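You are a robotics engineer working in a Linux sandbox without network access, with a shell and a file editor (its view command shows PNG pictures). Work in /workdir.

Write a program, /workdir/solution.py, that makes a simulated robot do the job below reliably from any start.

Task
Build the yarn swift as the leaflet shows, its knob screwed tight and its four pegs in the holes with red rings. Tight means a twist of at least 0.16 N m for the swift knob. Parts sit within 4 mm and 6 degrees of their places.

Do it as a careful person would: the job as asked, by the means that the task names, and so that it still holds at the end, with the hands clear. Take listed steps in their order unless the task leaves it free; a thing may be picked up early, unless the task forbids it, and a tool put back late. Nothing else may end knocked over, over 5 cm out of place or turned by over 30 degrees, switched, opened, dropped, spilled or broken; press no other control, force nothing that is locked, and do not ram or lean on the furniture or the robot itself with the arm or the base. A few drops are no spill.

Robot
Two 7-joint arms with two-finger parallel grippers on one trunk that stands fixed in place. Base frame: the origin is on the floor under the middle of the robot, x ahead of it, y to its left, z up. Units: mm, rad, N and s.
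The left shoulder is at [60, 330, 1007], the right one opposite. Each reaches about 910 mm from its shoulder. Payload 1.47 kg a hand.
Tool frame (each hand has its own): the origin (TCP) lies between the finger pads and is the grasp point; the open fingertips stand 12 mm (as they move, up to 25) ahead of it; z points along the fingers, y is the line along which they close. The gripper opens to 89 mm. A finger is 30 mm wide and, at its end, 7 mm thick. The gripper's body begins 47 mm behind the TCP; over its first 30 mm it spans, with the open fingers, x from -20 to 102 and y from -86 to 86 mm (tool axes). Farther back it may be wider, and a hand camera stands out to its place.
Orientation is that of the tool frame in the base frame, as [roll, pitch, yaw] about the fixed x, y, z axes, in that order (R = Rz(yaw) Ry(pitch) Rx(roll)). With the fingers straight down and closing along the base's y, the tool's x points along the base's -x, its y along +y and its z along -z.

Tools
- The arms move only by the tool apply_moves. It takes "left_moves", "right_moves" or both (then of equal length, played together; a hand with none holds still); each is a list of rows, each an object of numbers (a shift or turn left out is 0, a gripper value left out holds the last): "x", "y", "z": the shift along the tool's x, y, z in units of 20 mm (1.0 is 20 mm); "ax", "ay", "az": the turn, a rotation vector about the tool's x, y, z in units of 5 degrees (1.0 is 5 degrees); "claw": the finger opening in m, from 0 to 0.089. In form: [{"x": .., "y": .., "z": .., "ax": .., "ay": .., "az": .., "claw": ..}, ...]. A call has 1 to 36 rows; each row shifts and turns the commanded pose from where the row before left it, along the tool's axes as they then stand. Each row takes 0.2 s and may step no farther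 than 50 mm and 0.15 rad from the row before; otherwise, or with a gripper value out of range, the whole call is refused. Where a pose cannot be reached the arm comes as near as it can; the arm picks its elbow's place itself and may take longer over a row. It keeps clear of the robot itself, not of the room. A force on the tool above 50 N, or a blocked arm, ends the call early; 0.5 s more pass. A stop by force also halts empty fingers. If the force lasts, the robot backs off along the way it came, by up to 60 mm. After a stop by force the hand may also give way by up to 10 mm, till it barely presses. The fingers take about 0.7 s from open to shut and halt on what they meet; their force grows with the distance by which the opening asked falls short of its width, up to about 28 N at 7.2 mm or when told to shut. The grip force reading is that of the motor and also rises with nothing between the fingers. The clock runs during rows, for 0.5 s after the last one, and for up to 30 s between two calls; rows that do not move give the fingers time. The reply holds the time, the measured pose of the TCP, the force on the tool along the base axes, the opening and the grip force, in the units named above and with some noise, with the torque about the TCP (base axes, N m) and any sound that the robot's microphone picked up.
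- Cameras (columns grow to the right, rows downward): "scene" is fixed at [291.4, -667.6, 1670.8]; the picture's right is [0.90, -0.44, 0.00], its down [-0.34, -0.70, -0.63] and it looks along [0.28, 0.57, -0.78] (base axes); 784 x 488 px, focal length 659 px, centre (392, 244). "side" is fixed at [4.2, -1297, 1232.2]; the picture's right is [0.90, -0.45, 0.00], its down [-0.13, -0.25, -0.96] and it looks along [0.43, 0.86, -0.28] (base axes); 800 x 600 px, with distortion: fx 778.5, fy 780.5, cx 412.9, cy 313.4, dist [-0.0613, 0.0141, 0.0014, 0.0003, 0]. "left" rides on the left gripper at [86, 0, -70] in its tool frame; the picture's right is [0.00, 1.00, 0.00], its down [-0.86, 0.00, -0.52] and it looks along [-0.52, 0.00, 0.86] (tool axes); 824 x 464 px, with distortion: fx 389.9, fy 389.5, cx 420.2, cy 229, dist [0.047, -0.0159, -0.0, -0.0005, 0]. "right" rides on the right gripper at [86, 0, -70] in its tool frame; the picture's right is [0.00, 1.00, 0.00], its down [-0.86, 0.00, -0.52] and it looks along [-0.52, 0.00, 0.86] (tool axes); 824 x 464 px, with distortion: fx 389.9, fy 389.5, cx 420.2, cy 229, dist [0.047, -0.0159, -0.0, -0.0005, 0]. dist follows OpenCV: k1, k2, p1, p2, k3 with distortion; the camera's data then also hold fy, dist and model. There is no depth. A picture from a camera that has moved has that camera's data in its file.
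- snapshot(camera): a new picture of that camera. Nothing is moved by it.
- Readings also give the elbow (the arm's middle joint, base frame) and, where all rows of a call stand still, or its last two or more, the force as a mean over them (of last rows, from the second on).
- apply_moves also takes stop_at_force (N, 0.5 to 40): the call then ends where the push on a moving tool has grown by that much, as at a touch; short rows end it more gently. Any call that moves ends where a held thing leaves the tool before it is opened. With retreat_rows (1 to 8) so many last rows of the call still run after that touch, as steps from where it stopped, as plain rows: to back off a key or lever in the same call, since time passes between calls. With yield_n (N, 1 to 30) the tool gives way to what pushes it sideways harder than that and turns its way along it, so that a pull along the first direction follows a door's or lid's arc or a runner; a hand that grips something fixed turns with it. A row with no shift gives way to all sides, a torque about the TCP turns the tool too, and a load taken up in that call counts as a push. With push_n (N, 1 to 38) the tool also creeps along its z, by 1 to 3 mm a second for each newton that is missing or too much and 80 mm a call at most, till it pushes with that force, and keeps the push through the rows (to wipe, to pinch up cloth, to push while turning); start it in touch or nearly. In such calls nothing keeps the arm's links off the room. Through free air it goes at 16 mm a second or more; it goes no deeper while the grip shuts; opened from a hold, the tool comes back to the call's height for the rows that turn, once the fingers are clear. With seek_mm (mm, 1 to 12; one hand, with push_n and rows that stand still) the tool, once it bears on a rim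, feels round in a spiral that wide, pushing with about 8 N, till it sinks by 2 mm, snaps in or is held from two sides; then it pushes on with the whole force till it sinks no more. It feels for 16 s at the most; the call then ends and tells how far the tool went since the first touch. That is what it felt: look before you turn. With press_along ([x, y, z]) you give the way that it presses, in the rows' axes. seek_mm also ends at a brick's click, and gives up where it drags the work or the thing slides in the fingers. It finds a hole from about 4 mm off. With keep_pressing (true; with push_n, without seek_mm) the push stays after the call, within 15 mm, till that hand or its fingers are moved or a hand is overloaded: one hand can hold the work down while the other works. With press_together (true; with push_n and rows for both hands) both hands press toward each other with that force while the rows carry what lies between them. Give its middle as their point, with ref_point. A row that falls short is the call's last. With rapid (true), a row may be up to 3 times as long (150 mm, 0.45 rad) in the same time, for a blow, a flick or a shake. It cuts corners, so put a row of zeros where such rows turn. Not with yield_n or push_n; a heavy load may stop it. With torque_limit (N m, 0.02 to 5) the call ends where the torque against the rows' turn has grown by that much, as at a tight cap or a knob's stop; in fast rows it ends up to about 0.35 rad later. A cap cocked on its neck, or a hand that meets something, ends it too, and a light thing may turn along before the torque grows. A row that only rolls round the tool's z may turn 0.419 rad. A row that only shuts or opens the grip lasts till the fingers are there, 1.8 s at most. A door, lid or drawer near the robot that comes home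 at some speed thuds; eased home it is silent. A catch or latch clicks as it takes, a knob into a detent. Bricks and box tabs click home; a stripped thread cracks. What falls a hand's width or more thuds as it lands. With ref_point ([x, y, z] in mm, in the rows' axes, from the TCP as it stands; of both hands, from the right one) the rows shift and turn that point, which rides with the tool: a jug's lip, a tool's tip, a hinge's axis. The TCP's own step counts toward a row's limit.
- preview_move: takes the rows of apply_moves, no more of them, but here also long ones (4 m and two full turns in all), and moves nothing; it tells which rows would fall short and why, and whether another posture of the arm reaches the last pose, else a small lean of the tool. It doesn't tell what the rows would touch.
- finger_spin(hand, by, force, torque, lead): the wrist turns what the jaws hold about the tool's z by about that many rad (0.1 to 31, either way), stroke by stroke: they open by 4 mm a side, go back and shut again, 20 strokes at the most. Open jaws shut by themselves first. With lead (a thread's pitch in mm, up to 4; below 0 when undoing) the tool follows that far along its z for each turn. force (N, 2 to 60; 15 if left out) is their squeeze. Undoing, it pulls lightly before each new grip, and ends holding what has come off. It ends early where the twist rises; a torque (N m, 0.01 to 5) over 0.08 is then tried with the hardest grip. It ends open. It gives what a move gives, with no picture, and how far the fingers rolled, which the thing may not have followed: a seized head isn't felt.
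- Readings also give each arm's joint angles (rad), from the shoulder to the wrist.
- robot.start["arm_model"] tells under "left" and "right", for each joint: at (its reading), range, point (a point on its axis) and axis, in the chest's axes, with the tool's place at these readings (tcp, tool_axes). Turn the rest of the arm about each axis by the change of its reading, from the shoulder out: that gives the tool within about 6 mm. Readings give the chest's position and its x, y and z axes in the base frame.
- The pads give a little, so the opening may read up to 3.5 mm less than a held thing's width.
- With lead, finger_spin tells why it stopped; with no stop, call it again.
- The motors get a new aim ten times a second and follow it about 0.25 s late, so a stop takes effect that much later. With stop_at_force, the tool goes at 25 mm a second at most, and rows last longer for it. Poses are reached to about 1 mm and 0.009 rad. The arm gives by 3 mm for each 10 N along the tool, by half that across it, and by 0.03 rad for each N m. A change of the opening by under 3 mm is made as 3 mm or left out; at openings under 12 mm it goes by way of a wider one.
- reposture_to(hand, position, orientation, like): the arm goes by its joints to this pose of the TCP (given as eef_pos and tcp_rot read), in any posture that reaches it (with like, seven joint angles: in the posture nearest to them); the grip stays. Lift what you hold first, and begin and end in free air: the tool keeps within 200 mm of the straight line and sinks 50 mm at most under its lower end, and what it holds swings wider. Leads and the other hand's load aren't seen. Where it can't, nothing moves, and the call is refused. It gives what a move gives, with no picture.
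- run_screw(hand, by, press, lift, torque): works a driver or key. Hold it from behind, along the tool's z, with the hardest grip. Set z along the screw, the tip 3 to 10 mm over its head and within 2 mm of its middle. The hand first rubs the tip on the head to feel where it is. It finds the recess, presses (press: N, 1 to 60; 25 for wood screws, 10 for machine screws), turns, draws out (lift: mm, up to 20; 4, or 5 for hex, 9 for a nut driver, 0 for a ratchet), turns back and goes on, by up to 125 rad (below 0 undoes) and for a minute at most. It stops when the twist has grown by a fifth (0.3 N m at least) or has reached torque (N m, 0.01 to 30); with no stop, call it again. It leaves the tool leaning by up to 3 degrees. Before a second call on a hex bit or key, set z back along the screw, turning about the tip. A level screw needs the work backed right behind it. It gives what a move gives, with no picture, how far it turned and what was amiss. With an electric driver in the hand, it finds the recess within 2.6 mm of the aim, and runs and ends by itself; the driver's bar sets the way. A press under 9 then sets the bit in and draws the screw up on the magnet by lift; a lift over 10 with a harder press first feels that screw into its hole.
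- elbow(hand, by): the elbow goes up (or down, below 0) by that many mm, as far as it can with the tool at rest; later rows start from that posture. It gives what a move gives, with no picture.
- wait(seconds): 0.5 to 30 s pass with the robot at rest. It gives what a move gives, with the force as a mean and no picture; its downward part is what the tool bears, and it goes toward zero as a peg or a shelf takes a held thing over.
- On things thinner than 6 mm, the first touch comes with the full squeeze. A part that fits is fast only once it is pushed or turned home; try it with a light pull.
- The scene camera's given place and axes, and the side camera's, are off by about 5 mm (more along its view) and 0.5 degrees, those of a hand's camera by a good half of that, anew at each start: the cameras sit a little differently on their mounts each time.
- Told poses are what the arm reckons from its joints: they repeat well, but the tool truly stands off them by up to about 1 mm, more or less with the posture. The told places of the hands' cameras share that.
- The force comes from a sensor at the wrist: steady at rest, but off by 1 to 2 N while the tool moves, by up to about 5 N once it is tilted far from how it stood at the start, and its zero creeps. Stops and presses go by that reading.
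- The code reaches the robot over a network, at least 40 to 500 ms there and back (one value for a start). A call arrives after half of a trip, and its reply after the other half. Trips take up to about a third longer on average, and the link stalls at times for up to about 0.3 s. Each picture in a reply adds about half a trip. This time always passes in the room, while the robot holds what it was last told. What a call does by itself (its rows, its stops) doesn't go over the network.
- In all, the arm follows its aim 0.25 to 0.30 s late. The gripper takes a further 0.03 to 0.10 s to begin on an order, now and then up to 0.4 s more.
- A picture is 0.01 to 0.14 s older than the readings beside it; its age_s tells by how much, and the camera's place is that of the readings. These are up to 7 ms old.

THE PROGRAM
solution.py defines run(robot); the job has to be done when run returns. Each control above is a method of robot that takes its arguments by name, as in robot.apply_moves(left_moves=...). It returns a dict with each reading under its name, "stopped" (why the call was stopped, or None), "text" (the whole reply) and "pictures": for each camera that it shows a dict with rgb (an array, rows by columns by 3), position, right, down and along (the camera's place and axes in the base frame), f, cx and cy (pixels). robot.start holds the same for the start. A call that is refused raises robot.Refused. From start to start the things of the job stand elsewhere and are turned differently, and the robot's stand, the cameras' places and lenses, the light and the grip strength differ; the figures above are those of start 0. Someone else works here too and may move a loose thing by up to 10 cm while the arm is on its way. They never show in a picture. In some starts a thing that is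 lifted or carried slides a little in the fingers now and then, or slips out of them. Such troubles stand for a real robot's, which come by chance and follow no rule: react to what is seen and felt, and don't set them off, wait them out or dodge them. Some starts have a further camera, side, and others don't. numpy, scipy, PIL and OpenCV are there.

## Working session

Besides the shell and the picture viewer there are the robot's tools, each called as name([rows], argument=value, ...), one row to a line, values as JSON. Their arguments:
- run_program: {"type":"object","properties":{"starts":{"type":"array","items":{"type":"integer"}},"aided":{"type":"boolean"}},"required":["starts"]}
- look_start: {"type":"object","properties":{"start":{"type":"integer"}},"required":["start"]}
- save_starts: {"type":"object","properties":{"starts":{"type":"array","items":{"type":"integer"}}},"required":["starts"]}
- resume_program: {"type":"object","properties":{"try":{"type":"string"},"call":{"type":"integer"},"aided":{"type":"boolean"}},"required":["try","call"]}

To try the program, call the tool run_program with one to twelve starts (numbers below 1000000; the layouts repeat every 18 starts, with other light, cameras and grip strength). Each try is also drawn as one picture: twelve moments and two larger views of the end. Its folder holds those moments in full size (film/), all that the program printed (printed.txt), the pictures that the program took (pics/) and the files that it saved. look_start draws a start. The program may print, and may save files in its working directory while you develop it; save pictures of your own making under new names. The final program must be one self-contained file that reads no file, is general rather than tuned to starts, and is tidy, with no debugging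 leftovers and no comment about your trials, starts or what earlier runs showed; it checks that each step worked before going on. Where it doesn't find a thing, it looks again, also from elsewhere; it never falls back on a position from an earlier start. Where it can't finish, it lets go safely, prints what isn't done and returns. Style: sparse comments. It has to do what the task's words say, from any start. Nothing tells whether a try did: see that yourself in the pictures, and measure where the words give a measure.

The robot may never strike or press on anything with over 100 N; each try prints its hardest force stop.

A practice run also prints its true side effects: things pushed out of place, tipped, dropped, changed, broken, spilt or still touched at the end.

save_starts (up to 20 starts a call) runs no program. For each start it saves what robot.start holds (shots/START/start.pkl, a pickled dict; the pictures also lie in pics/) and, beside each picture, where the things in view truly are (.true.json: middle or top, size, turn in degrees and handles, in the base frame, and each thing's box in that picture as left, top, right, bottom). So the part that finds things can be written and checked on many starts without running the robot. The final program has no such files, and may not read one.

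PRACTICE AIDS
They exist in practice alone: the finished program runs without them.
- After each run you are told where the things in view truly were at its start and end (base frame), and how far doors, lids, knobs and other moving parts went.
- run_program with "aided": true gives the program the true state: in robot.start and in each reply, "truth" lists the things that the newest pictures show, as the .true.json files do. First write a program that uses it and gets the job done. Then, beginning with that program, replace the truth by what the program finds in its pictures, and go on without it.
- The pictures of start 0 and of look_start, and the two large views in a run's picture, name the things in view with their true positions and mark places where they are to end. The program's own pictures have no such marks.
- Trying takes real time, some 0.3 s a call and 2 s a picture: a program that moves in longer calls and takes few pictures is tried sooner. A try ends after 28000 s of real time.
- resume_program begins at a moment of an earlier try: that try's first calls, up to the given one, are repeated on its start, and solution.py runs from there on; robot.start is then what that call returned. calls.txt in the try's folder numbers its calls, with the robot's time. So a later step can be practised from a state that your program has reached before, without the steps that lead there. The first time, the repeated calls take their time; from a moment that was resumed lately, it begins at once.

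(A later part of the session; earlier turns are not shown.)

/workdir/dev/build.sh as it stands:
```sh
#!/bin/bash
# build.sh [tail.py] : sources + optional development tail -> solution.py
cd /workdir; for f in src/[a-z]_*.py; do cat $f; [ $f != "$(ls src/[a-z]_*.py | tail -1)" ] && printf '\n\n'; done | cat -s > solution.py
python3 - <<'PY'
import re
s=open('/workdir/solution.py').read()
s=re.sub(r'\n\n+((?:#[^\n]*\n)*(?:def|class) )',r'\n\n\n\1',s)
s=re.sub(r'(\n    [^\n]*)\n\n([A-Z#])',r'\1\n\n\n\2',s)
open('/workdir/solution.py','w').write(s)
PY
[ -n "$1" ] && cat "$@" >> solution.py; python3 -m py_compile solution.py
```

```bash
cd /workdir && for s in 1 8 13; do echo == $s; grep -n "'by'" runs/046_start$s/trace.txt | cut -c1-330; done; echo; for s in 89 90 92; do echo == $s; grep -n "'by'" runs/045_start$s/trace.txt | tail -2| cut -c1-330; done; cat runs/046_start1/printed.txt | tail -5; ls runs/046_start1
```

```text
== 1
439:  #250 486s l [ 542.1 -129.3  821.4] F [-0.1 -0.4  0.3] op 48.1 {'by': 1.5, 'force': 15, 'torque': 0.25, 'lead': 1}  fingers rolled: 1.501 | strokes: 2
505:  #295 587s r [ 542.7 -128.9  817.9] F [ 0.1 -0.3  0.1] op 46.7 {'by': 6.283185307179586, 'force': 15, 'torque': 0.25, 'lead': 1}  fingers rolled: 6.283 | strokes: 3
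507:  #297 613s r [ 542.2 -129.3  816.9] F [-0.  -0.5  0.2] op 45.9 {'by': 6.283185307179586, 'force': 15, 'torque': 0.25, 'lead': 1}  fingers rolled: 6.283 | strokes: 3
509:  #299 638s r [ 542.5 -129.2  816.5] F [-0.1 -0.6  0.1] op 45.9 {'by': 6.283185307179586, 'force': 15, 'torque': 0.25, 'lead': 1}  fingers rolled: 6.283 | strokes: 3
511:  #301 664s r [ 542.6 -129.3  816.1] F [ 0.3 -0.5  0.6] op 45.9 {'by': 6.283185307179586, 'force': 15, 'torque': 0.25, 'lead': 1}  fingers rolled: 6.283 | strokes: 3
513:  #303 719s r [ 543.6 -127.9  815.1] F [ 0.4 -0.9  0. ] op 45.9 {'by': 6.283185307179586, 'force': 15, 'torque': 0.25, 'lead': 1}  fingers rolled: 6.283 | strokes: 8
515:  #305 750s r [ 542.8 -129.4  814.4] F [ 0.1 -0.5  0.4] op 46.7 {'by': 6.283185307179586, 'force': 15, 'torque': 0.25, 'lead': 1} the twist at the wrist rose to the torque asked for fingers rolled: 3.77 | strokes: 4
== 8
402:  #195 344s r [427.4   5.5 821.2] F [0.3 0.3 0.3] op 48.0 {'by': 1.5, 'force': 15, 'torque': 0.25, 'lead': 1}  fingers rolled: 1.501 | strokes: 2
468:  #240 434s r [427.    4.6 818.2] F [-0.1  0.3  0.2] op 46.0 {'by': 6.283185307179586, 'force': 15, 'torque': 0.25, 'lead': 1}  fingers rolled: 6.283 | strokes: 3
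470:  #242 460s r [427.6   5.3 817.5] F [-0.1  0.3 -0.2] op 46.0 {'by': 6.283185307179586, 'force': 15, 'torque': 0.25, 'lead': 1}  fingers rolled: 6.283 | strokes: 3
472:  #244 485s r [427.2   5.  816.3] F [0.2 0.2 0. ] op 46.0 {'by': 6.283185307179586, 'force': 15, 'torque': 0.25, 'lead': 1}  fingers rolled: 6.283 | strokes: 3
474:  #246 511s r [426.6   3.9 815.1] F [0.3 0.1 0.2] op 46.0 {'by': 6.283185307179586, 'force': 15, 'torque': 0.25, 'lead': 1}  fingers rolled: 6.283 | strokes: 3
476:  #248 536s r [426.4   3.5 813.2] F [0.2 0.3 0.1] op 46.0 {'by': 6.283185307179586, 'force': 15, 'torque': 0.25, 'lead': 1}  fingers rolled: 6.283 | strokes: 3
478:  #250 567s r [426.8   3.6 813.3] F [0.  0.2 0.3] op 46.0 {'by': 6.283185307179586, 'force': 15, 'torque': 0.25, 'lead': 1} the twist at the wrist rose to the torque asked for fingers rolled: 3.543 | strokes: 4
== 13
267:  #164 292s r [569.5  32.4 822.5] F [-0.1 -0.3  0. ] op 47.2 {'by': 1.5, 'force': 15, 'torque': 0.25, 'lead': 1}  fingers rolled: 1.501 | strokes: 2
333:  #209 379s r [569.3  31.4 819.7] F [ 0.  -0.4  0. ] op 47.6 {'by': 6.283185307179586, 'force': 15, 'torque': 0.25, 'lead': 1}  fingers rolled: 6.283 | strokes: 3
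335:  #211 404s r [569.7  33.  819.6] F [-0.2 -0.4  0.2] op 47.6 {'by': 6.283185307179586, 'force': 15, 'torque': 0.25, 'lead': 1}  fingers rolled: 6.283 | strokes: 3
337:  #213 428s r [569.7  32.8 819.1] F [ 0.  -0.2  0.2] op 48.0 {'by': 6.283185307179586, 'force': 15, 'torque': 0.25, 'lead': 1}  fingers rolled: 6.283 | strokes: 3
339:  #215 452s r [569.1  32.4 818.5] F [-0.1 -0.1  0.1] op 48.0 {'by': 6.283185307179586, 'force': 15, 'torque': 0.25, 'lead': 1}  fingers rolled: 6.283 | strokes: 3
341:  #217 477s r [569.7  32.6 818.6] F [-0.1 -0.3  0. ] op 48.0 {'by': 6.283185307179586, 'force': 15, 'torque': 0.25, 'lead': 1}  fingers rolled: 6.283 | strokes: 3
343:  #219 508s r [570.2  32.9 818.2] F [-0.2 -0.3 -0. ] op 48.0 {'by': 6.283185307179586, 'force': 15, 'torque': 0.25, 'lead': 1} the twist at the wrist rose to the torque asked for fingers rolled: 3.63 | strokes: 4

== 89
273:  #167 446s r [ 417.6 -133.2  817.8] F [-0.1  0.1  0.1] op 47.2 {'by': 6.283185307179586, 'force': 15, 'torque': 0.25, 'lead': 1}  fingers rolled: 6.283 | strokes: 4
275:  #169 482s r [ 417.7 -133.6  816.9] F [-0.4  0.1 -0. ] op 47.2 {'by': 6.283185307179586, 'force': 15, 'torque': 0.25, 'lead': 1} the twist at the wrist rose to the torque asked for fingers rolled: 5.253 | strokes: 5
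== 90
353:  #218 498s r [671.1 -42.9 816.1] F [ 0.6  1.  -0.3] op 47.2 {'by': 6.283185307179586, 'force': 15, 'torque': 0.25, 'lead': 1}  fingers rolled: 6.283 | strokes: 4
355:  #220 534s r [670.8 -42.5 815.1] F [ 0.3  0.8 -0.7] op 47.2 {'by': 6.283185307179586, 'force': 15, 'torque': 0.25, 'lead': 1} the twist at the wrist rose to the torque asked for fingers rolled: 5.096 | strokes: 5
== 92
343:  #209 497s r [629.3 -33.8 815.5] F [-0.1 -0.1 -0.6] op 47.6 {'by': 6.283185307179586, 'force': 15, 'torque': 0.25, 'lead': 1}  fingers rolled: 6.283 | strokes: 4
345:  #211 534s r [629.7 -33.9 815.2] F [-0.  -0.1 -0.6] op 47.6 {'by': 6.283185307179586, 'force': 15, 'torque': 0.25, 'lead': 1} the twist at the wrist rose to the torque asked for fingers rolled: 5.271 | strokes: 5
Setback: the bearing ring has slipped out of the fingers.
Setback: the bearing ring has slipped out of the fingers.
Setback: broken off on purpose.
enough; tight True
calls.txt
film
film.png
looks.pkl
pics
printed.txt
solution.py
trace.txt
```

```bash
cd /workdir && cat > dev/x14.py <<'E'
DROPS = {'bearing ring': 1, 'lower arm': 1, 'upper arm': 1, 'knob': 1, 'peg': 1}
UNTIL = 99
SALT = 71
E
dev/build.sh dev/trace.py dev/x10.py dev/x14.py
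```

```text
(no output)
```

run_program(starts=[2,4,5,9,12,16,17,10], aided=true)

```text
start 2: the program ran to its end; ended at 1364 s after 724 calls; force stops 0; side effects: none; picture: runs/047_start2/film.png
truly, at the start (base frame, mm): swift base middle [633.0, -35.0, 758.0], turned 91.0 degrees; bearing ring middle [409.0, -25.0, 728.0], turned -122.0 degrees; lower swift arm middle [529.0, 255.0, 730.0], turned 3.0 degrees; upper swift arm middle [630.0, -305.0, 730.0], turned 2.0 degrees; swift peg middle [440.0, 56.0, 783.0], turned -67.0 degrees; swift peg middle [499.0, 82.0, 783.0], turned -67.0 degrees; swift peg middle [566.0, -152.0, 783.0], turned -92.0 degrees; swift peg middle [630.0, -154.0, 783.0], turned -92.0 degrees; swift knob middle [435.0, -146.0, 729.0], turned -111.0 degrees; peg block middle [470.0, 69.0, 732.0], turned -67.0 degrees; peg block middle [598.0, -153.0, 732.0], turned -92.0 degrees; braiding stand leg middle [630.0, -421.0, 821.0], turned -90.0 degrees; braiding stand top middle [480.0, -455.0, 743.0], turned -90.0 degrees; braiding stand leg middle [690.0, -421.0, 821.0], turned -90.0 degrees; rest block middle [480.0, -455.0, 727.0], turned -90.0 degrees
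truly, at the end (base frame, mm): swift base middle [633.0, -35.0, 758.0], turned 91.0 degrees; bearing ring middle [633.0, -35.0, 758.0], turned -34.0 degrees; lower swift arm middle [632.0, -35.0, 776.0], turned -55.0 degrees; upper swift arm middle [633.0, -35.0, 776.0], turned 35.0 degrees; swift peg middle [440.0, 56.0, 783.0], turned -67.0 degrees; swift peg middle [499.0, 82.0, 783.0], turned -67.0 degrees; swift peg middle [566.0, -152.0, 783.0], turned -92.0 degrees; swift peg middle [630.0, -154.0, 783.0], turned -92.0 degrees; swift knob middle [533.0, -91.0, 795.0], turned -119.0 degrees; braiding stand top middle [480.0, -455.0, 743.0], turned -90.0 degrees; braiding stand leg middle [630.0, -489.0, 821.0], turned -90.0 degrees; braiding stand leg middle [630.0, -421.0, 821.0], turned -90.0 degrees; rest block middle [480.0, -455.0, 727.0], turned -90.0 degrees; large counterweight middle [415.0, -630.0, 726.0], turned -90.0 degrees; braiding stand leg middle [690.0, -489.0, 821.0], turned -90.0 degrees; braiding stand leg middle [690.0, -421.0, 821.0], turned -90.0 degrees
DROP bearing ring left [407.5 -26.3 777.1 -60.   -0.   -0. ]
Setback: dropped on purpose.
  truth [('bearing ring', [408.0, -26.0, 728.0], -123.0, 0)] found [('bearing ring', [407.0, -26.0, 728.0], 0, 0)]
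DROP lower arm left [550.9 122.5 834.4 -26.1   0.   -0. ]
Setback: dropped on purpose.
  truth [('lower swift arm', [584.0, 107.0, 730.0], -26.0, 0)] found [('lower arm', [584.0, 107.0, 731.0], 154, 0)]
DROP upper arm right [ 599.1 -113.8  880.1   27.8    0.     0. ]
Setback: dropped on purpose.
  truth [('lower swift arm', [633.0, -36.0, 778.0], -55.0, 6), ('upper swift arm', [599.0, -112.0, 780.0], 21.0, 81)] found [('upper arm/1', [598.0, -112.0, 781.0], -159, 19)]
DROP knob right [533.1 -91.2 834.4  32.3   0.    0. ]
Setback: dropped on purpose.
  truth [('swift knob', [533.0, -91.0, 795.0], -119.0, 0)] found []
Setback: no knob is seen lying about.
  truth [('swift knob', [533.0, -91.0, 795.0], -119.0, 0)] found []
Setback: no knob is seen lying about.
  truth [('swift knob', [533.0, -91.0, 795.0], -119.0, 0)] found []
Setback: no knob is seen lying about.
  truth [('swift knob', [533.0, -91.0, 795.0], -119.0, 0)] found []
Setback: no knob is seen lying about.
  truth [('swift knob', [533.0, -91.0, 795.0], -119.0, 0)] found []
Setback: no knob is seen lying about.
Not done: knob not on, peg not on, peg not on, peg not on, peg not on, knob not tight

start 4: the program ran to its end; ended at 1373 s after 720 calls; force stops 0; side effects: none; picture: runs/047_start4/film.png
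truly, at the start (base frame, mm): swift base middle [617.0, -94.0, 758.0], turned 89.0 degrees; bearing ring middle [433.0, -36.0, 728.0], turned -123.0 degrees; lower swift arm middle [584.0, 110.0, 730.0], turned 2.0 degrees; upper swift arm middle [579.0, -340.0, 730.0], turned -1.0 degrees; swift peg middle [554.0, 43.0, 783.0], turned -91.0 degrees; swift peg middle [618.0, 42.0, 783.0], turned -91.0 degrees; swift peg middle [533.0, -274.0, 783.0], turned -79.0 degrees; swift peg middle [596.0, -262.0, 783.0], turned -79.0 degrees; swift knob middle [452.0, -274.0, 729.0], turned 85.0 degrees; peg block middle [586.0, 43.0, 732.0], turned -91.0 degrees; peg block middle [564.0, -268.0, 732.0], turned -79.0 degrees; braiding stand leg middle [680.0, -521.0, 821.0], turned -90.0 degrees; braiding stand top middle [530.0, -555.0, 743.0], turned -90.0 degrees
truly, at the end (base frame, mm): swift base middle [616.0, -94.0, 758.0], turned 88.0 degrees; bearing ring middle [616.0, -94.0, 758.0], turned -176.0 degrees; lower swift arm middle [616.0, -93.0, 776.0], turned -131.0 degrees; upper swift arm middle [616.0, -93.0, 776.0], turned -40.0 degrees; swift peg middle [554.0, 44.0, 783.0], turned -93.0 degrees; swift peg middle [600.0, 8.0, 729.0], turned -97.0 degrees; swift peg middle [533.0, -274.0, 783.0], turned -79.0 degrees; swift peg middle [596.0, -262.0, 783.0], turned -92.0 degrees; swift knob middle [616.0, -94.0, 796.0], turned 40.0 degrees; braiding stand top middle [530.0, -555.0, 743.0], turned -90.0 degrees; rest block middle [530.0, -555.0, 727.0], turned -90.0 degrees; braiding stand leg middle [680.0, -521.0, 821.0], turned -90.0 degrees; braiding stand leg middle [680.0, -589.0, 821.0], turned -90.0 degrees; large counterweight middle [465.0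, -730.0, 726.0], turned -90.0 degrees; braiding stand leg middle [740.0, -521.0, 821.0], turned -90.0 degrees; peg block middle [564.0, -268.0, 732.0], turned -79.0 degrees
, -215.0, 730.0], 0, 0)]
Setback: the knob had to be turned over.
  truth [('swift knob', [446.0, -277.0, 736.0], 57.0, 90)] found [('knob/1', [446.0, -276.0, 736.0], -32, 0)]
Setback: the knob had to be turned over.
  truth [('swift knob', [448.0, -274.0, 729.0], 142.0, 0)] found [('knob', [448.0, -274.0, 730.0], 0, 0)]
DROP peg left [565.2  -0.2 879.6 -33.   -0.    0. ]
Setback: dropped on purpose.
  truth [('swift peg', [554.0, 43.0, 783.0], -91.0, 0), ('swift peg', [600.0, -20.0, 761.0], -99.0, 42), ('swift peg', [533.0, -274.0, 783.0], -79.0, 0), ('swift peg', [596.0, -262.0, 783.0], -92.0, 0)] found [('peg', [554.0, 43.0, 784.0], 0, 0), ('peg', [595.0, -261.0, 784.0], 0, 0), ('peg', [533.0, -274.0, 784.0], 0, 0), ('peg/0', [600.0, -20.0, 762.0], -30, 68)]
Setback: the cross had to be turned aside.
  truth [('swift peg', [554.0, 43.0, 783.0], -91.0, 0), ('swift peg', [600.0, 8.0, 729.0], -97.0, 89), ('swift peg', [533.0, -274.0, 783.0], -79.0, 0), ('swift peg', [596.0, -262.0, 783.0], -92.0, 0)] found [('peg', [554.0, 43.0, 784.0], 0, 0), ('peg', [595.0, -261.0, 784.0], 0, 0), ('peg', [532.0, -274.0, 784.0], 0, 0), ('peg/0', [599.0, 8.0, 730.0], -3, 0)]
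Setback: the peg is not between the fingers.
  truth [('swift peg', [554.0, 43.0, 783.0], -92.0, 0), ('swift peg', [600.0, 8.0, 729.0], -97.0, 89), ('swift peg', [533.0, -274.0, 783.0], -79.0, 0), ('swift peg', [596.0, -262.0, 783.0], -92.0, 0)] found [('peg', [554.0, 43.0, 784.0], 0, 0), ('peg', [595.0, -261.0, 784.0], 0, 0), ('peg', [533.0, -274.0, 784.0], 0, 0), ('peg/0', [586.0, 8.0, 730.0], -3, 0)]
Setback: the peg is not between the fingers.
  truth [('swift peg', [554.0, 44.0, 783.0], -93.0, 0), ('swift peg', [600.0, 8.0, 729.0], -97.0, 89), ('swift peg', [533.0, -274.0, 783.0], -79.0, 0), ('swift peg', [596.0, -262.0, 783.0], -92.0, 0)] found [('peg', [553.0, 44.0, 784.0], 0, 0), ('peg', [595.0, -261.0, 784.0], 0, 0), ('peg', [532.0, -274.0, 784.0], 0, 0), ('peg/0', [599.0, 8.0, 730.0], -2, 0)]
Setback: the peg is not between the fingers.
  truth [('swift peg', [554.0, 44.0, 783.0], -93.0, 0), ('swift peg', [600.0, 8.0, 729.0], -97.0, 89), ('swift peg', [533.0, -274.0, 783.0], -79.0, 0), ('swift peg', [596.0, -262.0, 783.0], -92.0, 0)] found [('peg', [554.0, 44.0, 784.0], 0, 0), ('peg', [595.0, -261.0, 784.0], 0, 0), ('peg', [532.0, -274.0, 784.0], 0, 0), ('peg/0', [599.0, 8.0, 730.0], -3, 0)]
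Setback: the peg is not between the fingers.
Not done: peg not on, peg not on, peg not on, peg not on

start 5: the program ran to its end; ended at 1220 s after 746 calls; force stops 0; side effects: none; picture: runs/047_start5/film.png
truly, at the start (base frame, mm): swift base middle [591.0, -53.0, 758.0], turned 142.0 degrees; bearing ring middle [428.0, 73.0, 728.0], turned -85.0 degrees; lower swift arm middle [568.0, 186.0, 730.0], turned 175.0 degrees; upper swift arm middle [615.0, -317.0, 730.0], turned 5.0 degrees; swift peg middle [551.0, 97.0, 783.0], turned -76.0 degrees; swift peg middle [613.0, 112.0, 783.0], turned -76.0 degrees; swift peg middle [480.0, -203.0, 783.0], turned -107.0 degrees; swift peg middle [541.0, -222.0, 783.0], turned -107.0 degrees; swift knob middle [368.0, -19.0, 729.0], turned 114.0 degrees; peg block middle [511.0, -213.0, 732.0], turned -107.0 degrees; peg block middle [582.0, 104.0, 732.0], turned -76.0 degrees; braiding stand leg middle [630.0, -471.0, 821.0], turned -90.0 degrees; braiding stand top middle [480.0, -505.0, 743.0], turned -90.0 degrees; braiding stand leg middle [690.0, -471.0, 821.0], turned -90.0 degrees
truly, at the end (base frame, mm): swift base middle [587.0, -55.0, 758.0], turned 142.0 degrees; bearing ring middle [588.0, -55.0, 758.0], turned -160.0 degrees; lower swift arm middle [588.0, -55.0, 776.0], turned -141.0 degrees; upper swift arm middle [588.0, -55.0, 776.0], turned -51.0 degrees; swift peg middle [551.0, 97.0, 783.0], turned -76.0 degrees; swift peg middle [613.0, 112.0, 783.0], turned -84.0 degrees; swift peg middle [480.0, -203.0, 783.0], turned -107.0 degrees; swift peg middle [541.0, -222.0, 783.0], turned -107.0 degrees; swift knob middle [596.0, -74.0, 802.0], turned -156.0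 degrees; braiding stand top middle [480.0, -505.0, 743.0], turned -90.0 degrees; braiding stand leg middle [630.0, -471.0, 821.0], turned -90.0 degrees; braiding stand leg middle [630.0, -539.0, 821.0], turned -90.0 degrees; rest block middle [480.0, -505.0, 727.0], turned -90.0 degrees; braiding stand leg middle [690.0, -471.0, 821.0], turned -90.0 degrees; braiding stand leg middle [690.0, -539.0, 821.0], turned -90.0 degrees; large counterweight middle [415.0, -680.0, 726.0], turned -90.0 degrees
DROP bearing ring left [536.6 -10.9 839.2 -40.   -0.   -0. ]
Setback: dropped on purpose.
  truth [('bearing ring', [485.0, 22.0, 728.0], -160.0, 180)] found [('bearing ring', [484.0, 21.0, 728.0], 0, 0)]
DROP lower arm left [535.1 139.2 884.5 -15.8  20.   -0. ]
Setback: dropped on purpose.
  truth [('lower swift arm', [571.0, 186.0, 730.0], -164.0, 180)] found [('lower arm/2', [570.0, 185.0, 731.0], 16, 0)]
DROP upper arm right [ 569.4 -133.7  848.8  -30.    -0.    -0. ]
Setback: dropped on purpose.
  truth [('lower swift arm', [587.0, -55.0, 778.0], -141.0, 6), ('upper swift arm', [600.0, -156.0, 769.0], -17.0, 19)] found [('upper arm', [599.0, -157.0, 769.0], -17, 20)]
DROP knob right [588.  -55.9 850.1  29.    0.   -0. ]
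Setback: dropped on purpose.
  truth [('swift knob', [596.0, -74.0, 802.0], -156.0, 90)] found []
Setback: no knob is seen lying about.
  truth [('swift knob', [596.0, -74.0, 802.0], -156.0, 90)] found []
Setback: no knob is seen lying about.
  truth [('swift knob', [596.0, -74.0, 802.0], -156.0, 90)] found []
Setback: no knob is seen lying about.
  truth [('swift knob', [596.0, -74.0, 802.0], -156.0, 90)] found []
Setback: no knob is seen lying about.
  truth [('swift knob', [596.0, -74.0, 802.0], -156.0, 90)] found []
Setback: no knob is seen lying about.
Not done: knob not on, peg not on, peg not on, peg not on, peg not on, knob not tight

start 9: the program ran to its end; ended at 1650 s after 778 calls; force stops 0; side effects: none; picture: runs/047_start9/film.png
truly, at the start (base frame, mm): swift base middle [602.0, -63.0, 758.0], turned 156.0 degrees; bearing ring middle [528.0, 134.0, 728.0], turned 11.0 degrees; lower swift arm middle [589.0, 212.0, 730.0], turned 0.0 degrees; upper swift arm middle [577.0, -332.0, 730.0], turned 15.0 degrees; swift peg middle [620.0, 113.0, 783.0], turned -111.0 degrees; swift peg middle [680.0, 90.0, 783.0], turned -111.0 degrees; swift peg middle [582.0, -218.0, 783.0], turned -91.0 degrees; swift peg middle [646.0, -219.0, 783.0], turned -91.0 degrees; swift knob middle [456.0, -94.0, 729.0], turned 76.0 degrees; peg block middle [650.0, 102.0, 732.0], turned -111.0 degrees; peg block middle [614.0, -219.0, 732.0], turned -91.0 degrees; braiding stand leg middle [630.0, -471.0, 821.0], turned -90.0 degrees; braiding stand top middle [480.0, -505.0, 743.0], turned -90.0 degrees; braiding stand leg middle [690.0, -471.0, 821.0], turned -90.0 degrees; rest block middle [480.0, -505.0, 727.0], turned -90.0 degrees
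truly, at the end (base frame, mm): swift base middle [602.0, -63.0, 758.0], turned 155.0 degrees; bearing ring middle [602.0, -63.0, 758.0], turned 20.0 degrees; lower swift arm middle [602.0, -63.0, 776.0], turned -125.0 degrees; upper swift arm middle [602.0, -63.0, 776.0], turned -35.0 degrees; swift peg middle [620.0, 113.0, 783.0], turned -111.0 degrees; swift peg middle [680.0, 90.0, 783.0], turned -111.0 degrees; swift peg middle [658.0, -145.0, 729.0], turned 92.0 degrees; swift peg middle [638.0, -223.0, 784.0], turned -90.0 degrees; swift knob middle [602.0, -63.0, 796.0], turned -167.0 degrees; braiding stand top middle [480.0, -505.0, 743.0], turned -90.0 degrees; braiding stand leg middle [630.0, -471.0, 821.0], turned -90.0 degrees; braiding stand leg middle [630.0, -539.0, 821.0], turned -90.0 degrees; rest block middle [480.0, -505.0, 727.0], turned -90.0 degrees; braiding stand leg middle [690.0, -471.0, 821.0], turned -90.0 degrees; large counterweight middle [415.0, -680.0, 726.0], turned -90.0 degrees; leg block middle [660.0, -505.0, 733.0], turned -90.0 degrees
.0, -97.0, 736.0], 119.0, 90)] found [('knob/1', [454.0, -97.0, 736.0], 28, 0)]
Setback: the knob had to be turned over.
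  truth [('swift peg', [639.0, -223.0, 784.0], -90.0, 10), ('swift knob', [451.0, -96.0, 729.0], -160.0, 0)] found [('knob', [452.0, -94.0, 730.0], 0, 0)]
DROP peg right [ 675.1 -154.6  902.9   18.     0.    -0. ]
Setback: dropped on purpose.
  truth [('swift peg', [620.0, 113.0, 783.0], -111.0, 0), ('swift peg', [680.0, 90.0, 783.0], -111.0, 0), ('swift peg', [636.0, -183.0, 776.0], -47.0, 120), ('swift peg', [638.0, -223.0, 784.0], -90.0, 10)] found [('peg', [620.0, 114.0, 784.0], 0, 0), ('peg', [680.0, 91.0, 784.0], 0, 0), ('peg', [638.0, -222.0, 784.0], -6, 11), ('peg/0', [636.0, -182.0, 777.0], -145, 43)]
Setback: the peg is not where it was.
  truth [('swift peg', [620.0, 113.0, 783.0], -111.0, 0), ('swift peg', [680.0, 90.0, 783.0], -111.0, 0), ('swift peg', [641.0, -183.0, 772.0], -49.0, 113), ('swift peg', [638.0, -223.0, 784.0], -90.0, 11)] found [('peg', [620.0, 114.0, 784.0], 0, 0), ('peg', [680.0, 91.0, 784.0], 0, 0), ('peg', [639.0, -222.0, 784.0], -12, 11), ('peg/0', [641.0, -183.0, 772.0], -149, 40)]
Setback: the cross had to be turned aside.
  truth [('swift peg', [620.0, 113.0, 783.0], -111.0, 0), ('swift peg', [680.0, 90.0, 783.0], -111.0, 0), ('swift peg', [658.0, -145.0, 729.0], 91.0, 89), ('swift peg', [638.0, -223.0, 784.0], -90.0, 11)] found [('peg', [620.0, 114.0, 784.0], 0, 0), ('peg', [680.0, 91.0, 784.0], 0, 0), ('peg', [638.0, -222.0, 784.0], 32, 11), ('peg/0', [659.0, -145.0, 730.0], 177, 0)]
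Setback: the peg is not between the fingers.
  truth [('swift peg', [620.0, 113.0, 783.0], -111.0, 0), ('swift peg', [680.0, 90.0, 783.0], -111.0, 0), ('swift peg', [658.0, -145.0, 729.0], 91.0, 89), ('swift peg', [638.0, -223.0, 784.0], -90.0, 11)] found [('peg', [620.0, 114.0, 784.0], 0, 0), ('peg', [680.0, 91.0, 784.0], 0, 0), ('peg', [639.0, -222.0, 784.0], -5, 11), ('peg/0', [646.0, -144.0, 730.0], -4, 0)]
Setback: the peg is not between the fingers.
  truth [('swift peg', [620.0, 113.0, 783.0], -111.0, 0), ('swift peg', [680.0, 90.0, 783.0], -111.0, 0), ('swift peg', [658.0, -145.0, 729.0], 92.0, 89), ('swift peg', [638.0, -223.0, 784.0], -90.0, 11)] found [('peg', [620.0, 114.0, 784.0], 0, 0), ('peg', [680.0, 91.0, 784.0], 0, 0), ('peg', [638.0, -222.0, 784.0], -8, 11), ('peg/0', [659.0, -145.0, 730.0], 176, 0)]
Setback: the peg is not between the fingers.
Not done: peg not on, peg not on, peg not on, peg not on

start 12: the program ran to its end; ended at 1268 s after 660 calls; force stops 0; side effects: none; picture: runs/047_start12/film.png
truly, at the start (base frame, mm): swift base middle [569.0, -80.0, 758.0], turned -75.0 degrees; bearing ring middle [401.0, -205.0, 728.0], turned -160.0 degrees; lower swift arm middle [535.0, 157.0, 730.0], turned -3.0 degrees; upper swift arm middle [577.0, -334.0, 730.0], turned 175.0 degrees; swift peg middle [617.0, 65.0, 783.0], turned -100.0 degrees; swift peg middle [680.0, 54.0, 783.0], turned -100.0 degrees; swift peg middle [522.0, -229.0, 783.0], turned -103.0 degrees; swift peg middle [584.0, -243.0, 783.0], turned -103.0 degrees; swift knob middle [430.0, 68.0, 729.0], turned 34.0 degrees; peg block middle [553.0, -236.0, 732.0], turned -103.0 degrees; braiding stand leg middle [630.0, -521.0, 821.0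], turned -90.0 degrees; peg block middle [648.0, 59.0, 732.0], turned -100.0 degrees; braiding stand leg middle [690.0, -521.0, 821.0], turned -90.0 degrees; braiding stand top middle [480.0, -555.0, 743.0], turned -90.0 degrees; rest block middle [480.0, -555.0, 727.0], turned -90.0 degrees; braiding stand leg middle [630.0, -589.0, 821.0], turned -90.0 degrees
truly, at the end (base frame, mm): swift base middle [568.0, -80.0, 758.0], turned -77.0 degrees; bearing ring middle [568.0, -79.0, 758.0], turned -94.0 degrees; lower swift arm middle [568.0, -79.0, 776.0], turned -63.0 degrees; upper swift arm middle [568.0, -80.0, 776.0], turned -153.0 degrees; swift peg middle [516.0, 25.0, 825.0], turned -94.0 degrees; swift peg middle [464.0, -132.0, 825.0], turned -139.0 degrees; swift peg middle [621.0, -184.0, 825.0], turned -97.0 degrees; swift peg middle [672.0, -27.0, 825.0], turned -7.0 degrees; swift knob middle [568.0, -80.0, 796.0], turned -115.0 degrees; braiding stand top middle [480.0, -555.0, 743.0], turned -90.0 degrees; braiding stand leg middle [630.0, -521.0, 821.0], turned -90.0 degrees; rest block middle [480.0, -555.0, 727.0], turned -90.0 degrees; braiding stand leg middle [630.0, -589.0, 821.0], turned -90.0 degrees; braiding stand leg middle [690.0, -521.0, 821.0], turned -90.0 degrees; braiding stand leg middle [690.0, -589.0, 821.0], turned -90.0 degrees; large counterweight middle [415.0, -730.0, 726.0], turned -90.0 degrees
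Setback: the bearing ring is not between the fingers.
DROP bearing ring left [ 520.1 -129.4  841.8  -42.5   -0.    -0. ]
Setback: dropped on purpose.
  truth [('bearing ring', [407.0, -232.0, 728.0], -162.0, 0)] found [('bearing ring', [406.0, -232.0, 729.0], 0, 0)]
DROP lower arm left [516.   91.  882.7 -23.4  -0.   -0. ]
Setback: dropped on purpose.
  truth [('lower swift arm', [521.0, 15.0, 730.0], -8.0, 0)] found [('lower arm', [521.0, 15.0, 731.0], 172, 0)]
DROP upper arm right [536.8 -96.9 848.4  29.8   0.   -0. ]
Setback: dropped on purpose.
  truth [('upper swift arm', [569.0, -79.0, 785.0], -149.0, 16)] found [('upper arm', [569.0, -79.0, 785.0], 31, 18)]
DROP knob right [490.9 -53.7 830.1  28.4   0.    0. ]
Setback: dropped on purpose.
  truth [('swift knob', [463.0, -22.0, 729.0], 28.0, 180)] found [('knob/2', [463.0, -22.0, 730.0], 0, 0)]
Setback: the knob had to be turned over.
  truth [('swift knob', [389.0, -12.0, 736.0], 178.0, 90)] found [('knob/1', [388.0, -12.0, 736.0], -93, 0)]
Setback: the knob had to be turned over.
  truth [('swift knob', [386.0, -11.0, 729.0], -105.0, 0)] found [('knob', [386.0, -10.0, 730.0], 0, 0)]
DROP peg left [515.8  25.8 901.3 -33.4   0.   -0. ]
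Setback: dropped on purpose.
  truth [('swift peg', [517.0, 25.0, 825.0], -93.0, 0), ('swift peg', [680.0, 54.0, 783.0], -100.0, 0), ('swift peg', [522.0, -229.0, 783.0], -103.0, 0), ('swift peg', [584.0, -243.0, 783.0], -103.0, 0)] found [('peg', [583.0, -244.0, 784.0], 0, 0), ('peg', [521.0, -229.0, 784.0], 0, 0), ('peg', [679.0, 55.0, 784.0], 0, 0)]
  truth [('swift peg', [516.0, 25.0, 825.0], -94.0, 0), ('swift peg', [464.0, -132.0, 825.0], -139.0, 0), ('swift peg', [621.0, -184.0, 825.0], -97.0, 0), ('swift peg', [672.0, -27.0, 825.0], -7.0, 0)] found []
The swift is built, its knob is tight and its four pegs are in the red-ringed holes.

start 16: the program ran to its end; ended at 1445 s after 635 calls; force stops 0; side effects: none; picture: runs/047_start16/film.png
truly, at the start (base frame, mm): swift base middle [683.0, -1.0, 758.0], turned -80.0 degrees; bearing ring middle [524.0, 52.0, 728.0], turned -162.0 degrees; lower swift arm middle [648.0, 243.0, 730.0], turned 1.0 degrees; upper swift arm middle [646.0, -290.0, 730.0], turned 2.0 degrees; swift peg middle [584.0, 169.0, 783.0], turned -113.0 degrees; swift peg middle [643.0, 144.0, 783.0], turned -113.0 degrees; swift peg middle [680.0, -174.0, 783.0], turned -93.0 degrees; swift peg middle [743.0, -178.0, 783.0], turned -93.0 degrees; swift knob middle [503.0, -154.0, 729.0], turned -45.0 degrees; peg block middle [613.0, 156.0, 732.0], turned -113.0 degrees; braiding stand top middle [580.0, -455.0, 743.0], turned -90.0 degrees; peg block middle [712.0, -176.0, 732.0], turned -93.0 degrees; rest block middle [580.0, -455.0, 727.0], turned -90.0 degrees; braiding stand leg middle [730.0, -421.0, 821.0], turned -90.0 degrees
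truly, at the end (base frame, mm): swift base middle [681.0, -3.0, 758.0], turned -82.0 degrees; bearing ring middle [680.0, -3.0, 758.0], turned -20.0 degrees; lower swift arm middle [681.0, -4.0, 776.0], turned 53.0 degrees; upper swift arm middle [681.0, -4.0, 776.0], turned -37.0 degrees; swift peg middle [752.0, 90.0, 825.0], turned -114.0 degrees; swift peg middle [587.0, 67.0, 825.0], turned -112.0 degrees; swift peg middle [610.0, -97.0, 825.0], turned -48.0 degrees; swift peg middle [774.0, -75.0, 825.0], turned -116.0 degrees; swift knob middle [681.0, -3.0, 796.0], turned 11.0 degrees; braiding stand top middle [580.0, -455.0, 743.0], turned -90.0 degrees; rest block middle [580.0, -455.0, 727.0], turned -90.0 degrees; large counterweight middle [515.0, -630.0, 726.0], turned -90.0 degrees; braiding stand leg middle [730.0, -489.0, 821.0], turned -90.0 degrees; braiding stand leg middle [730.0, -421.0, 821.0], turned -90.0 degrees; braiding stand leg middle [790.0, -489.0, 821.0], turned -90.0 degrees
DROP bearing ring left [681.7  -0.3 852.  -30.   10.   -0. ]
Setback: dropped on purpose.
  truth [('bearing ring', [726.0, -27.0, 753.0], -81.0, 164)] found [('bearing ring', [725.0, -26.0, 753.0], 70, 15)]
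DROP lower arm left [684.7 244.8 801.9   0.5  -0.    0. ]
Setback: dropped on purpose.
  truth [('lower swift arm', [649.0, 244.0, 730.0], 0.0, 0)] found [('lower arm', [648.0, 245.0, 731.0], -180, 0)]
DROP upper arm right [634.7 -84.4 884.5 -22.2  10.    0. ]
Setback: dropped on purpose.
  truth [('lower swift arm', [681.0, -3.0, 778.0], 54.0, 5), ('upper swift arm', [676.0, -124.0, 772.0], -4.0, 19)] found [('upper arm', [675.0, -124.0, 772.0], 176, 20)]
DROP knob right [ 526.7 -133.3  830.8   21.8    0.    -0. ]
Setback: dropped on purpose.
  truth [('swift knob', [492.0, -47.0, 729.0], 98.0, 180)] found [('knob/2', [491.0, -47.0, 730.0], 0, 0)]
Setback: the knob had to be turned over.
  truth [('swift knob', [494.0, -154.0, 735.0], 38.0, 90)] found [('knob/1', [493.0, -154.0, 736.0], -52, 0)]
Setback: the knob had to be turned over.
  truth [('swift knob', [495.0, -153.0, 729.0], 45.0, 0)] found [('knob', [495.0, -153.0, 730.0], 0, 0)]
DROP peg left [587.8  68.5 902.6 -28.4   0.   -0. ]
Setback: dropped on purpose.
  truth [('swift peg', [584.0, 169.0, 783.0], -113.0, 0), ('swift peg', [589.0, 69.0, 825.0], -110.0, 0), ('swift peg', [680.0, -174.0, 783.0], -93.0, 0), ('swift peg', [743.0, -178.0, 783.0], -93.0, 0)] found [('peg', [584.0, 169.0, 784.0], 0, 0), ('peg', [679.0, -174.0, 784.0], 0, 0), ('peg', [743.0, -178.0, 784.0], 0, 0)]
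  truth [('swift peg', [752.0, 90.0, 825.0], -114.0, 0), ('swift peg', [587.0, 67.0, 825.0], -112.0, 0), ('swift peg', [610.0, -97.0, 825.0], -48.0, 0), ('swift peg', [774.0, -75.0, 825.0], -116.0, 0)] found []
The swift is built, its knob is tight and its four pegs are in the red-ringed holes.

start 17: the program ran to its end; ended at 1213 s after 612 calls; force stops 0; side effects: none; picture: runs/047_start17/film.png
truly, at the start (base frame, mm): swift base middle [419.0, -134.0, 758.0], turned 79.0 degrees; bearing ring middle [519.0, 1.0, 728.0], turned 80.0 degrees; lower swift arm middle [544.0, 148.0, 730.0], turned 6.0 degrees; upper swift arm middle [541.0, -334.0, 730.0], turned -3.0 degrees; swift peg middle [610.0, 62.0, 783.0], turned -94.0 degrees; swift peg middle [674.0, 57.0, 783.0], turned -94.0 degrees; swift peg middle [620.0, -271.0, 783.0], turned -86.0 degrees; swift peg middle [684.0, -266.0, 783.0], turned -86.0 degrees; swift knob middle [640.0, -431.0, 729.0], turned -120.0 degrees; braiding stand leg middle [630.0, -521.0, 821.0], turned -90.0 degrees; peg block middle [642.0, 59.0, 732.0], turned -94.0 degrees; braiding stand leg middle [690.0, -521.0, 821.0], turned -90.0 degrees; braiding stand leg middle [630.0, -589.0, 821.0], turned -90.0 degrees; braiding stand top middle [480.0, -555.0, 743.0], turned -90.0 degrees; peg block middle [652.0, -268.0, 732.0], turned -86.0 degrees; rest block middle [480.0, -555.0, 727.0], turned -90.0 degrees
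truly, at the end (base frame, mm): swift base middle [419.0, -134.0, 758.0], turned 78.0 degrees; bearing ring middle [419.0, -134.0, 758.0], turned 72.0 degrees; lower swift arm middle [420.0, -135.0, 776.0], turned 179.0 degrees; upper swift arm middle [419.0, -135.0, 776.0], turned 90.0 degrees; swift peg middle [420.0, -17.0, 825.0], turned -147.0 degrees; swift peg middle [303.0, -133.0, 825.0], turned -148.0 degrees; swift peg middle [419.0, -252.0, 825.0], turned -125.0 degrees; swift peg middle [536.0, -136.0, 825.0], turned -33.0 degrees; swift knob middle [419.0, -134.0, 796.0], turned -138.0 degrees; braiding stand top middle [480.0, -555.0, 743.0], turned -90.0 degrees; braiding stand leg middle [630.0, -521.0, 821.0], turned -90.0 degrees; rest block middle [480.0, -555.0, 727.0], turned -90.0 degrees; braiding stand leg middle [630.0, -589.0, 821.0], turned -90.0 degrees; braiding stand leg middle [690.0, -521.0, 821.0], turned -90.0 degrees; braiding stand leg middle [690.0, -589.0, 821.0], turned -90.0 degrees; large counterweight middle [415.0, -730.0, 726.0], turned -90.0 degrees
DROP bearing ring left [499.5 -25.6 793.4 -34.   -0.   -0. ]
Setback: dropped on purpose.
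  truth [('bearing ring', [494.0, -27.0, 728.0], 71.0, 0)] found [('bearing ring', [495.0, -26.0, 728.0], 0, 0)]
DROP lower arm left [423.2 -55.5 849.5 -52.2   0.   -0. ]
Setback: dropped on purpose.
  truth [('lower swift arm', [480.0, -59.0, 734.0], -47.0, 90)] found [('lower arm/1', [481.0, -59.0, 735.0], 133, 0)]
DROP upper arm right [ 452.3 -209.5  851.3   87.2   20.    -0. ]
Setback: dropped on purpose.
  truth [('upper swift arm', [509.0, -192.0, 730.0], 47.0, 0)] found [('upper arm', [509.0, -192.0, 730.0], -133, 0)]
DROP knob right [ 520.3 -267.7  850.3   23.3   -0.     0. ]
Setback: dropped on purpose.
  truth [('swift knob', [520.0, -269.0, 729.0], -105.0, 0)] found [('knob', [521.0, -269.0, 729.0], 0, 0)]
Setback: the cross had to be turned aside.
  truth [('swift knob', [520.0, -269.0, 729.0], -105.0, 0)] found [('knob', [520.0, -269.0, 729.0], 0, 0)]
DROP peg right [ 570.  -193.8  880.3   19.2    0.    -0. ]
Setback: dropped on purpose.
  truth [('swift peg', [610.0, 62.0, 783.0], -94.0, 0), ('swift peg', [674.0, 57.0, 783.0], -94.0, 0), ('swift peg', [569.0, -193.0, 773.0], -81.0, 0), ('swift peg', [684.0, -266.0, 783.0], -86.0, 0)] found [('peg', [610.0, 63.0, 783.0], 0, 0), ('peg', [674.0, 58.0, 783.0], 0, 0), ('peg', [685.0, -266.0, 783.0], 0, 0), ('peg', [570.0, -193.0, 774.0], -4, 0)]
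  truth [('swift peg', [420.0, -17.0, 825.0], -147.0, 0), ('swift peg', [303.0, -133.0, 825.0], -148.0, 0), ('swift peg', [419.0, -252.0, 825.0], -125.0, 0), ('swift peg', [536.0, -136.0, 825.0], -33.0, 0)] found []
The swift is built, its knob is tight and its four pegs are in the red-ringed holes.

start 10: the program ran to its end; ended at 1190 s after 570 calls; force stops 0; side effects: none; picture: runs/047_start10/film.png
truly, at the start (base frame, mm): swift base middle [674.0, -105.0, 758.0], turned 133.0 degrees; bearing ring middle [494.0, -62.0, 728.0], turned 142.0 degrees; lower swift arm middle [597.0, 143.0, 730.0], turned -3.0 degrees; upper swift arm middle [619.0, -400.0, 730.0], turned -9.0 degrees; swift peg middle [533.0, 53.0, 783.0], turned -74.0 degrees; swift peg middle [595.0, 70.0, 783.0], turned -74.0 degrees; swift peg middle [605.0, -281.0, 783.0], turned -84.0 degrees; swift peg middle [668.0, -274.0, 783.0], turned -84.0 degrees; swift knob middle [487.0, -202.0, 729.0], turned 165.0 degrees; peg block middle [564.0, 62.0, 732.0], turned -74.0 degrees; peg block middle [637.0, -278.0, 732.0], turned -84.0 degrees
truly, at the end (base frame, mm): swift base middle [672.0, -106.0, 758.0], turned 133.0 degrees; bearing ring middle [672.0, -107.0, 758.0], turned 132.0 degrees; lower swift arm middle [628.0, 57.0, 801.0], turned 7.0 degrees; upper swift arm middle [619.0, -400.0, 730.0], turned -9.0 degrees; swift peg middle [524.0, 47.0, 784.0], turned -70.0 degrees; swift peg middle [594.0, 71.0, 783.0], turned -81.0 degrees; swift peg middle [605.0, -281.0, 783.0], turned -84.0 degrees; swift peg middle [668.0, -274.0, 783.0], turned -84.0 degrees; swift knob middle [487.0, -202.0, 729.0], turned 165.0 degrees; braiding stand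 top middle [530.0, -555.0, 743.0], turned -90.0 degrees; rest block middle [530.0, -555.0, 727.0], turned -90.0 degrees; braiding stand leg middle [680.0, -521.0, 821.0], turned -90.0 degrees; braiding stand leg middle [680.0, -589.0, 821.0], turned -90.0 degrees; large counterweight middle [465.0, -730.0, 726.0], turned -90.0 degrees; braiding stand leg middle [740.0, -521.0, 821.0], turned -90.0 degrees; braiding stand leg middle [740.0, -589.0, 821.0], turned -90.0 degrees
DROP bearing ring right [545.9 -74.6 797.4  20.   -0.    0. ]
Setback: dropped on purpose.
  truth [('bearing ring', [545.0, -75.0, 728.0], 143.0, 0)] found [('bearing ring', [546.0, -75.0, 728.0], 0, 0)]
DROP lower arm left [586.1  69.3 885.6 -15.1  10.   -0. ]
Setback: dropped on purpose.
  truth [('lower swift arm', [628.0, 57.0, 801.0], 7.0, 90), ('swift peg', [524.0, 47.0, 784.0], -70.0, 14)] found []
Setback: no lower arm is seen lying about.
  truth [('lower swift arm', [628.0, 57.0, 801.0], 7.0, 90), ('swift peg', [524.0, 47.0, 784.0], -70.0, 14)] found []
Setback: no lower arm is seen lying about.
  truth [('lower swift arm', [628.0, 57.0, 801.0], 7.0, 90), ('swift peg', [524.0, 47.0, 784.0], -70.0, 14)] found []
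Setback: no lower arm is seen lying about.
  truth [('lower swift arm', [628.0, 57.0, 801.0], 7.0, 90), ('swift peg', [524.0, 47.0, 784.0], -70.0, 14)] found []
Setback: no lower arm is seen lying about.
  truth [('lower swift arm', [628.0, 57.0, 801.0], 7.0, 90), ('swift peg', [524.0, 47.0, 784.0], -70.0, 14)] found []
Setback: no lower arm is seen lying about.
Not done: lower arm not on, upper arm not on, knob not on, peg not on, peg not on, peg not on, peg not on, knob not tight
```

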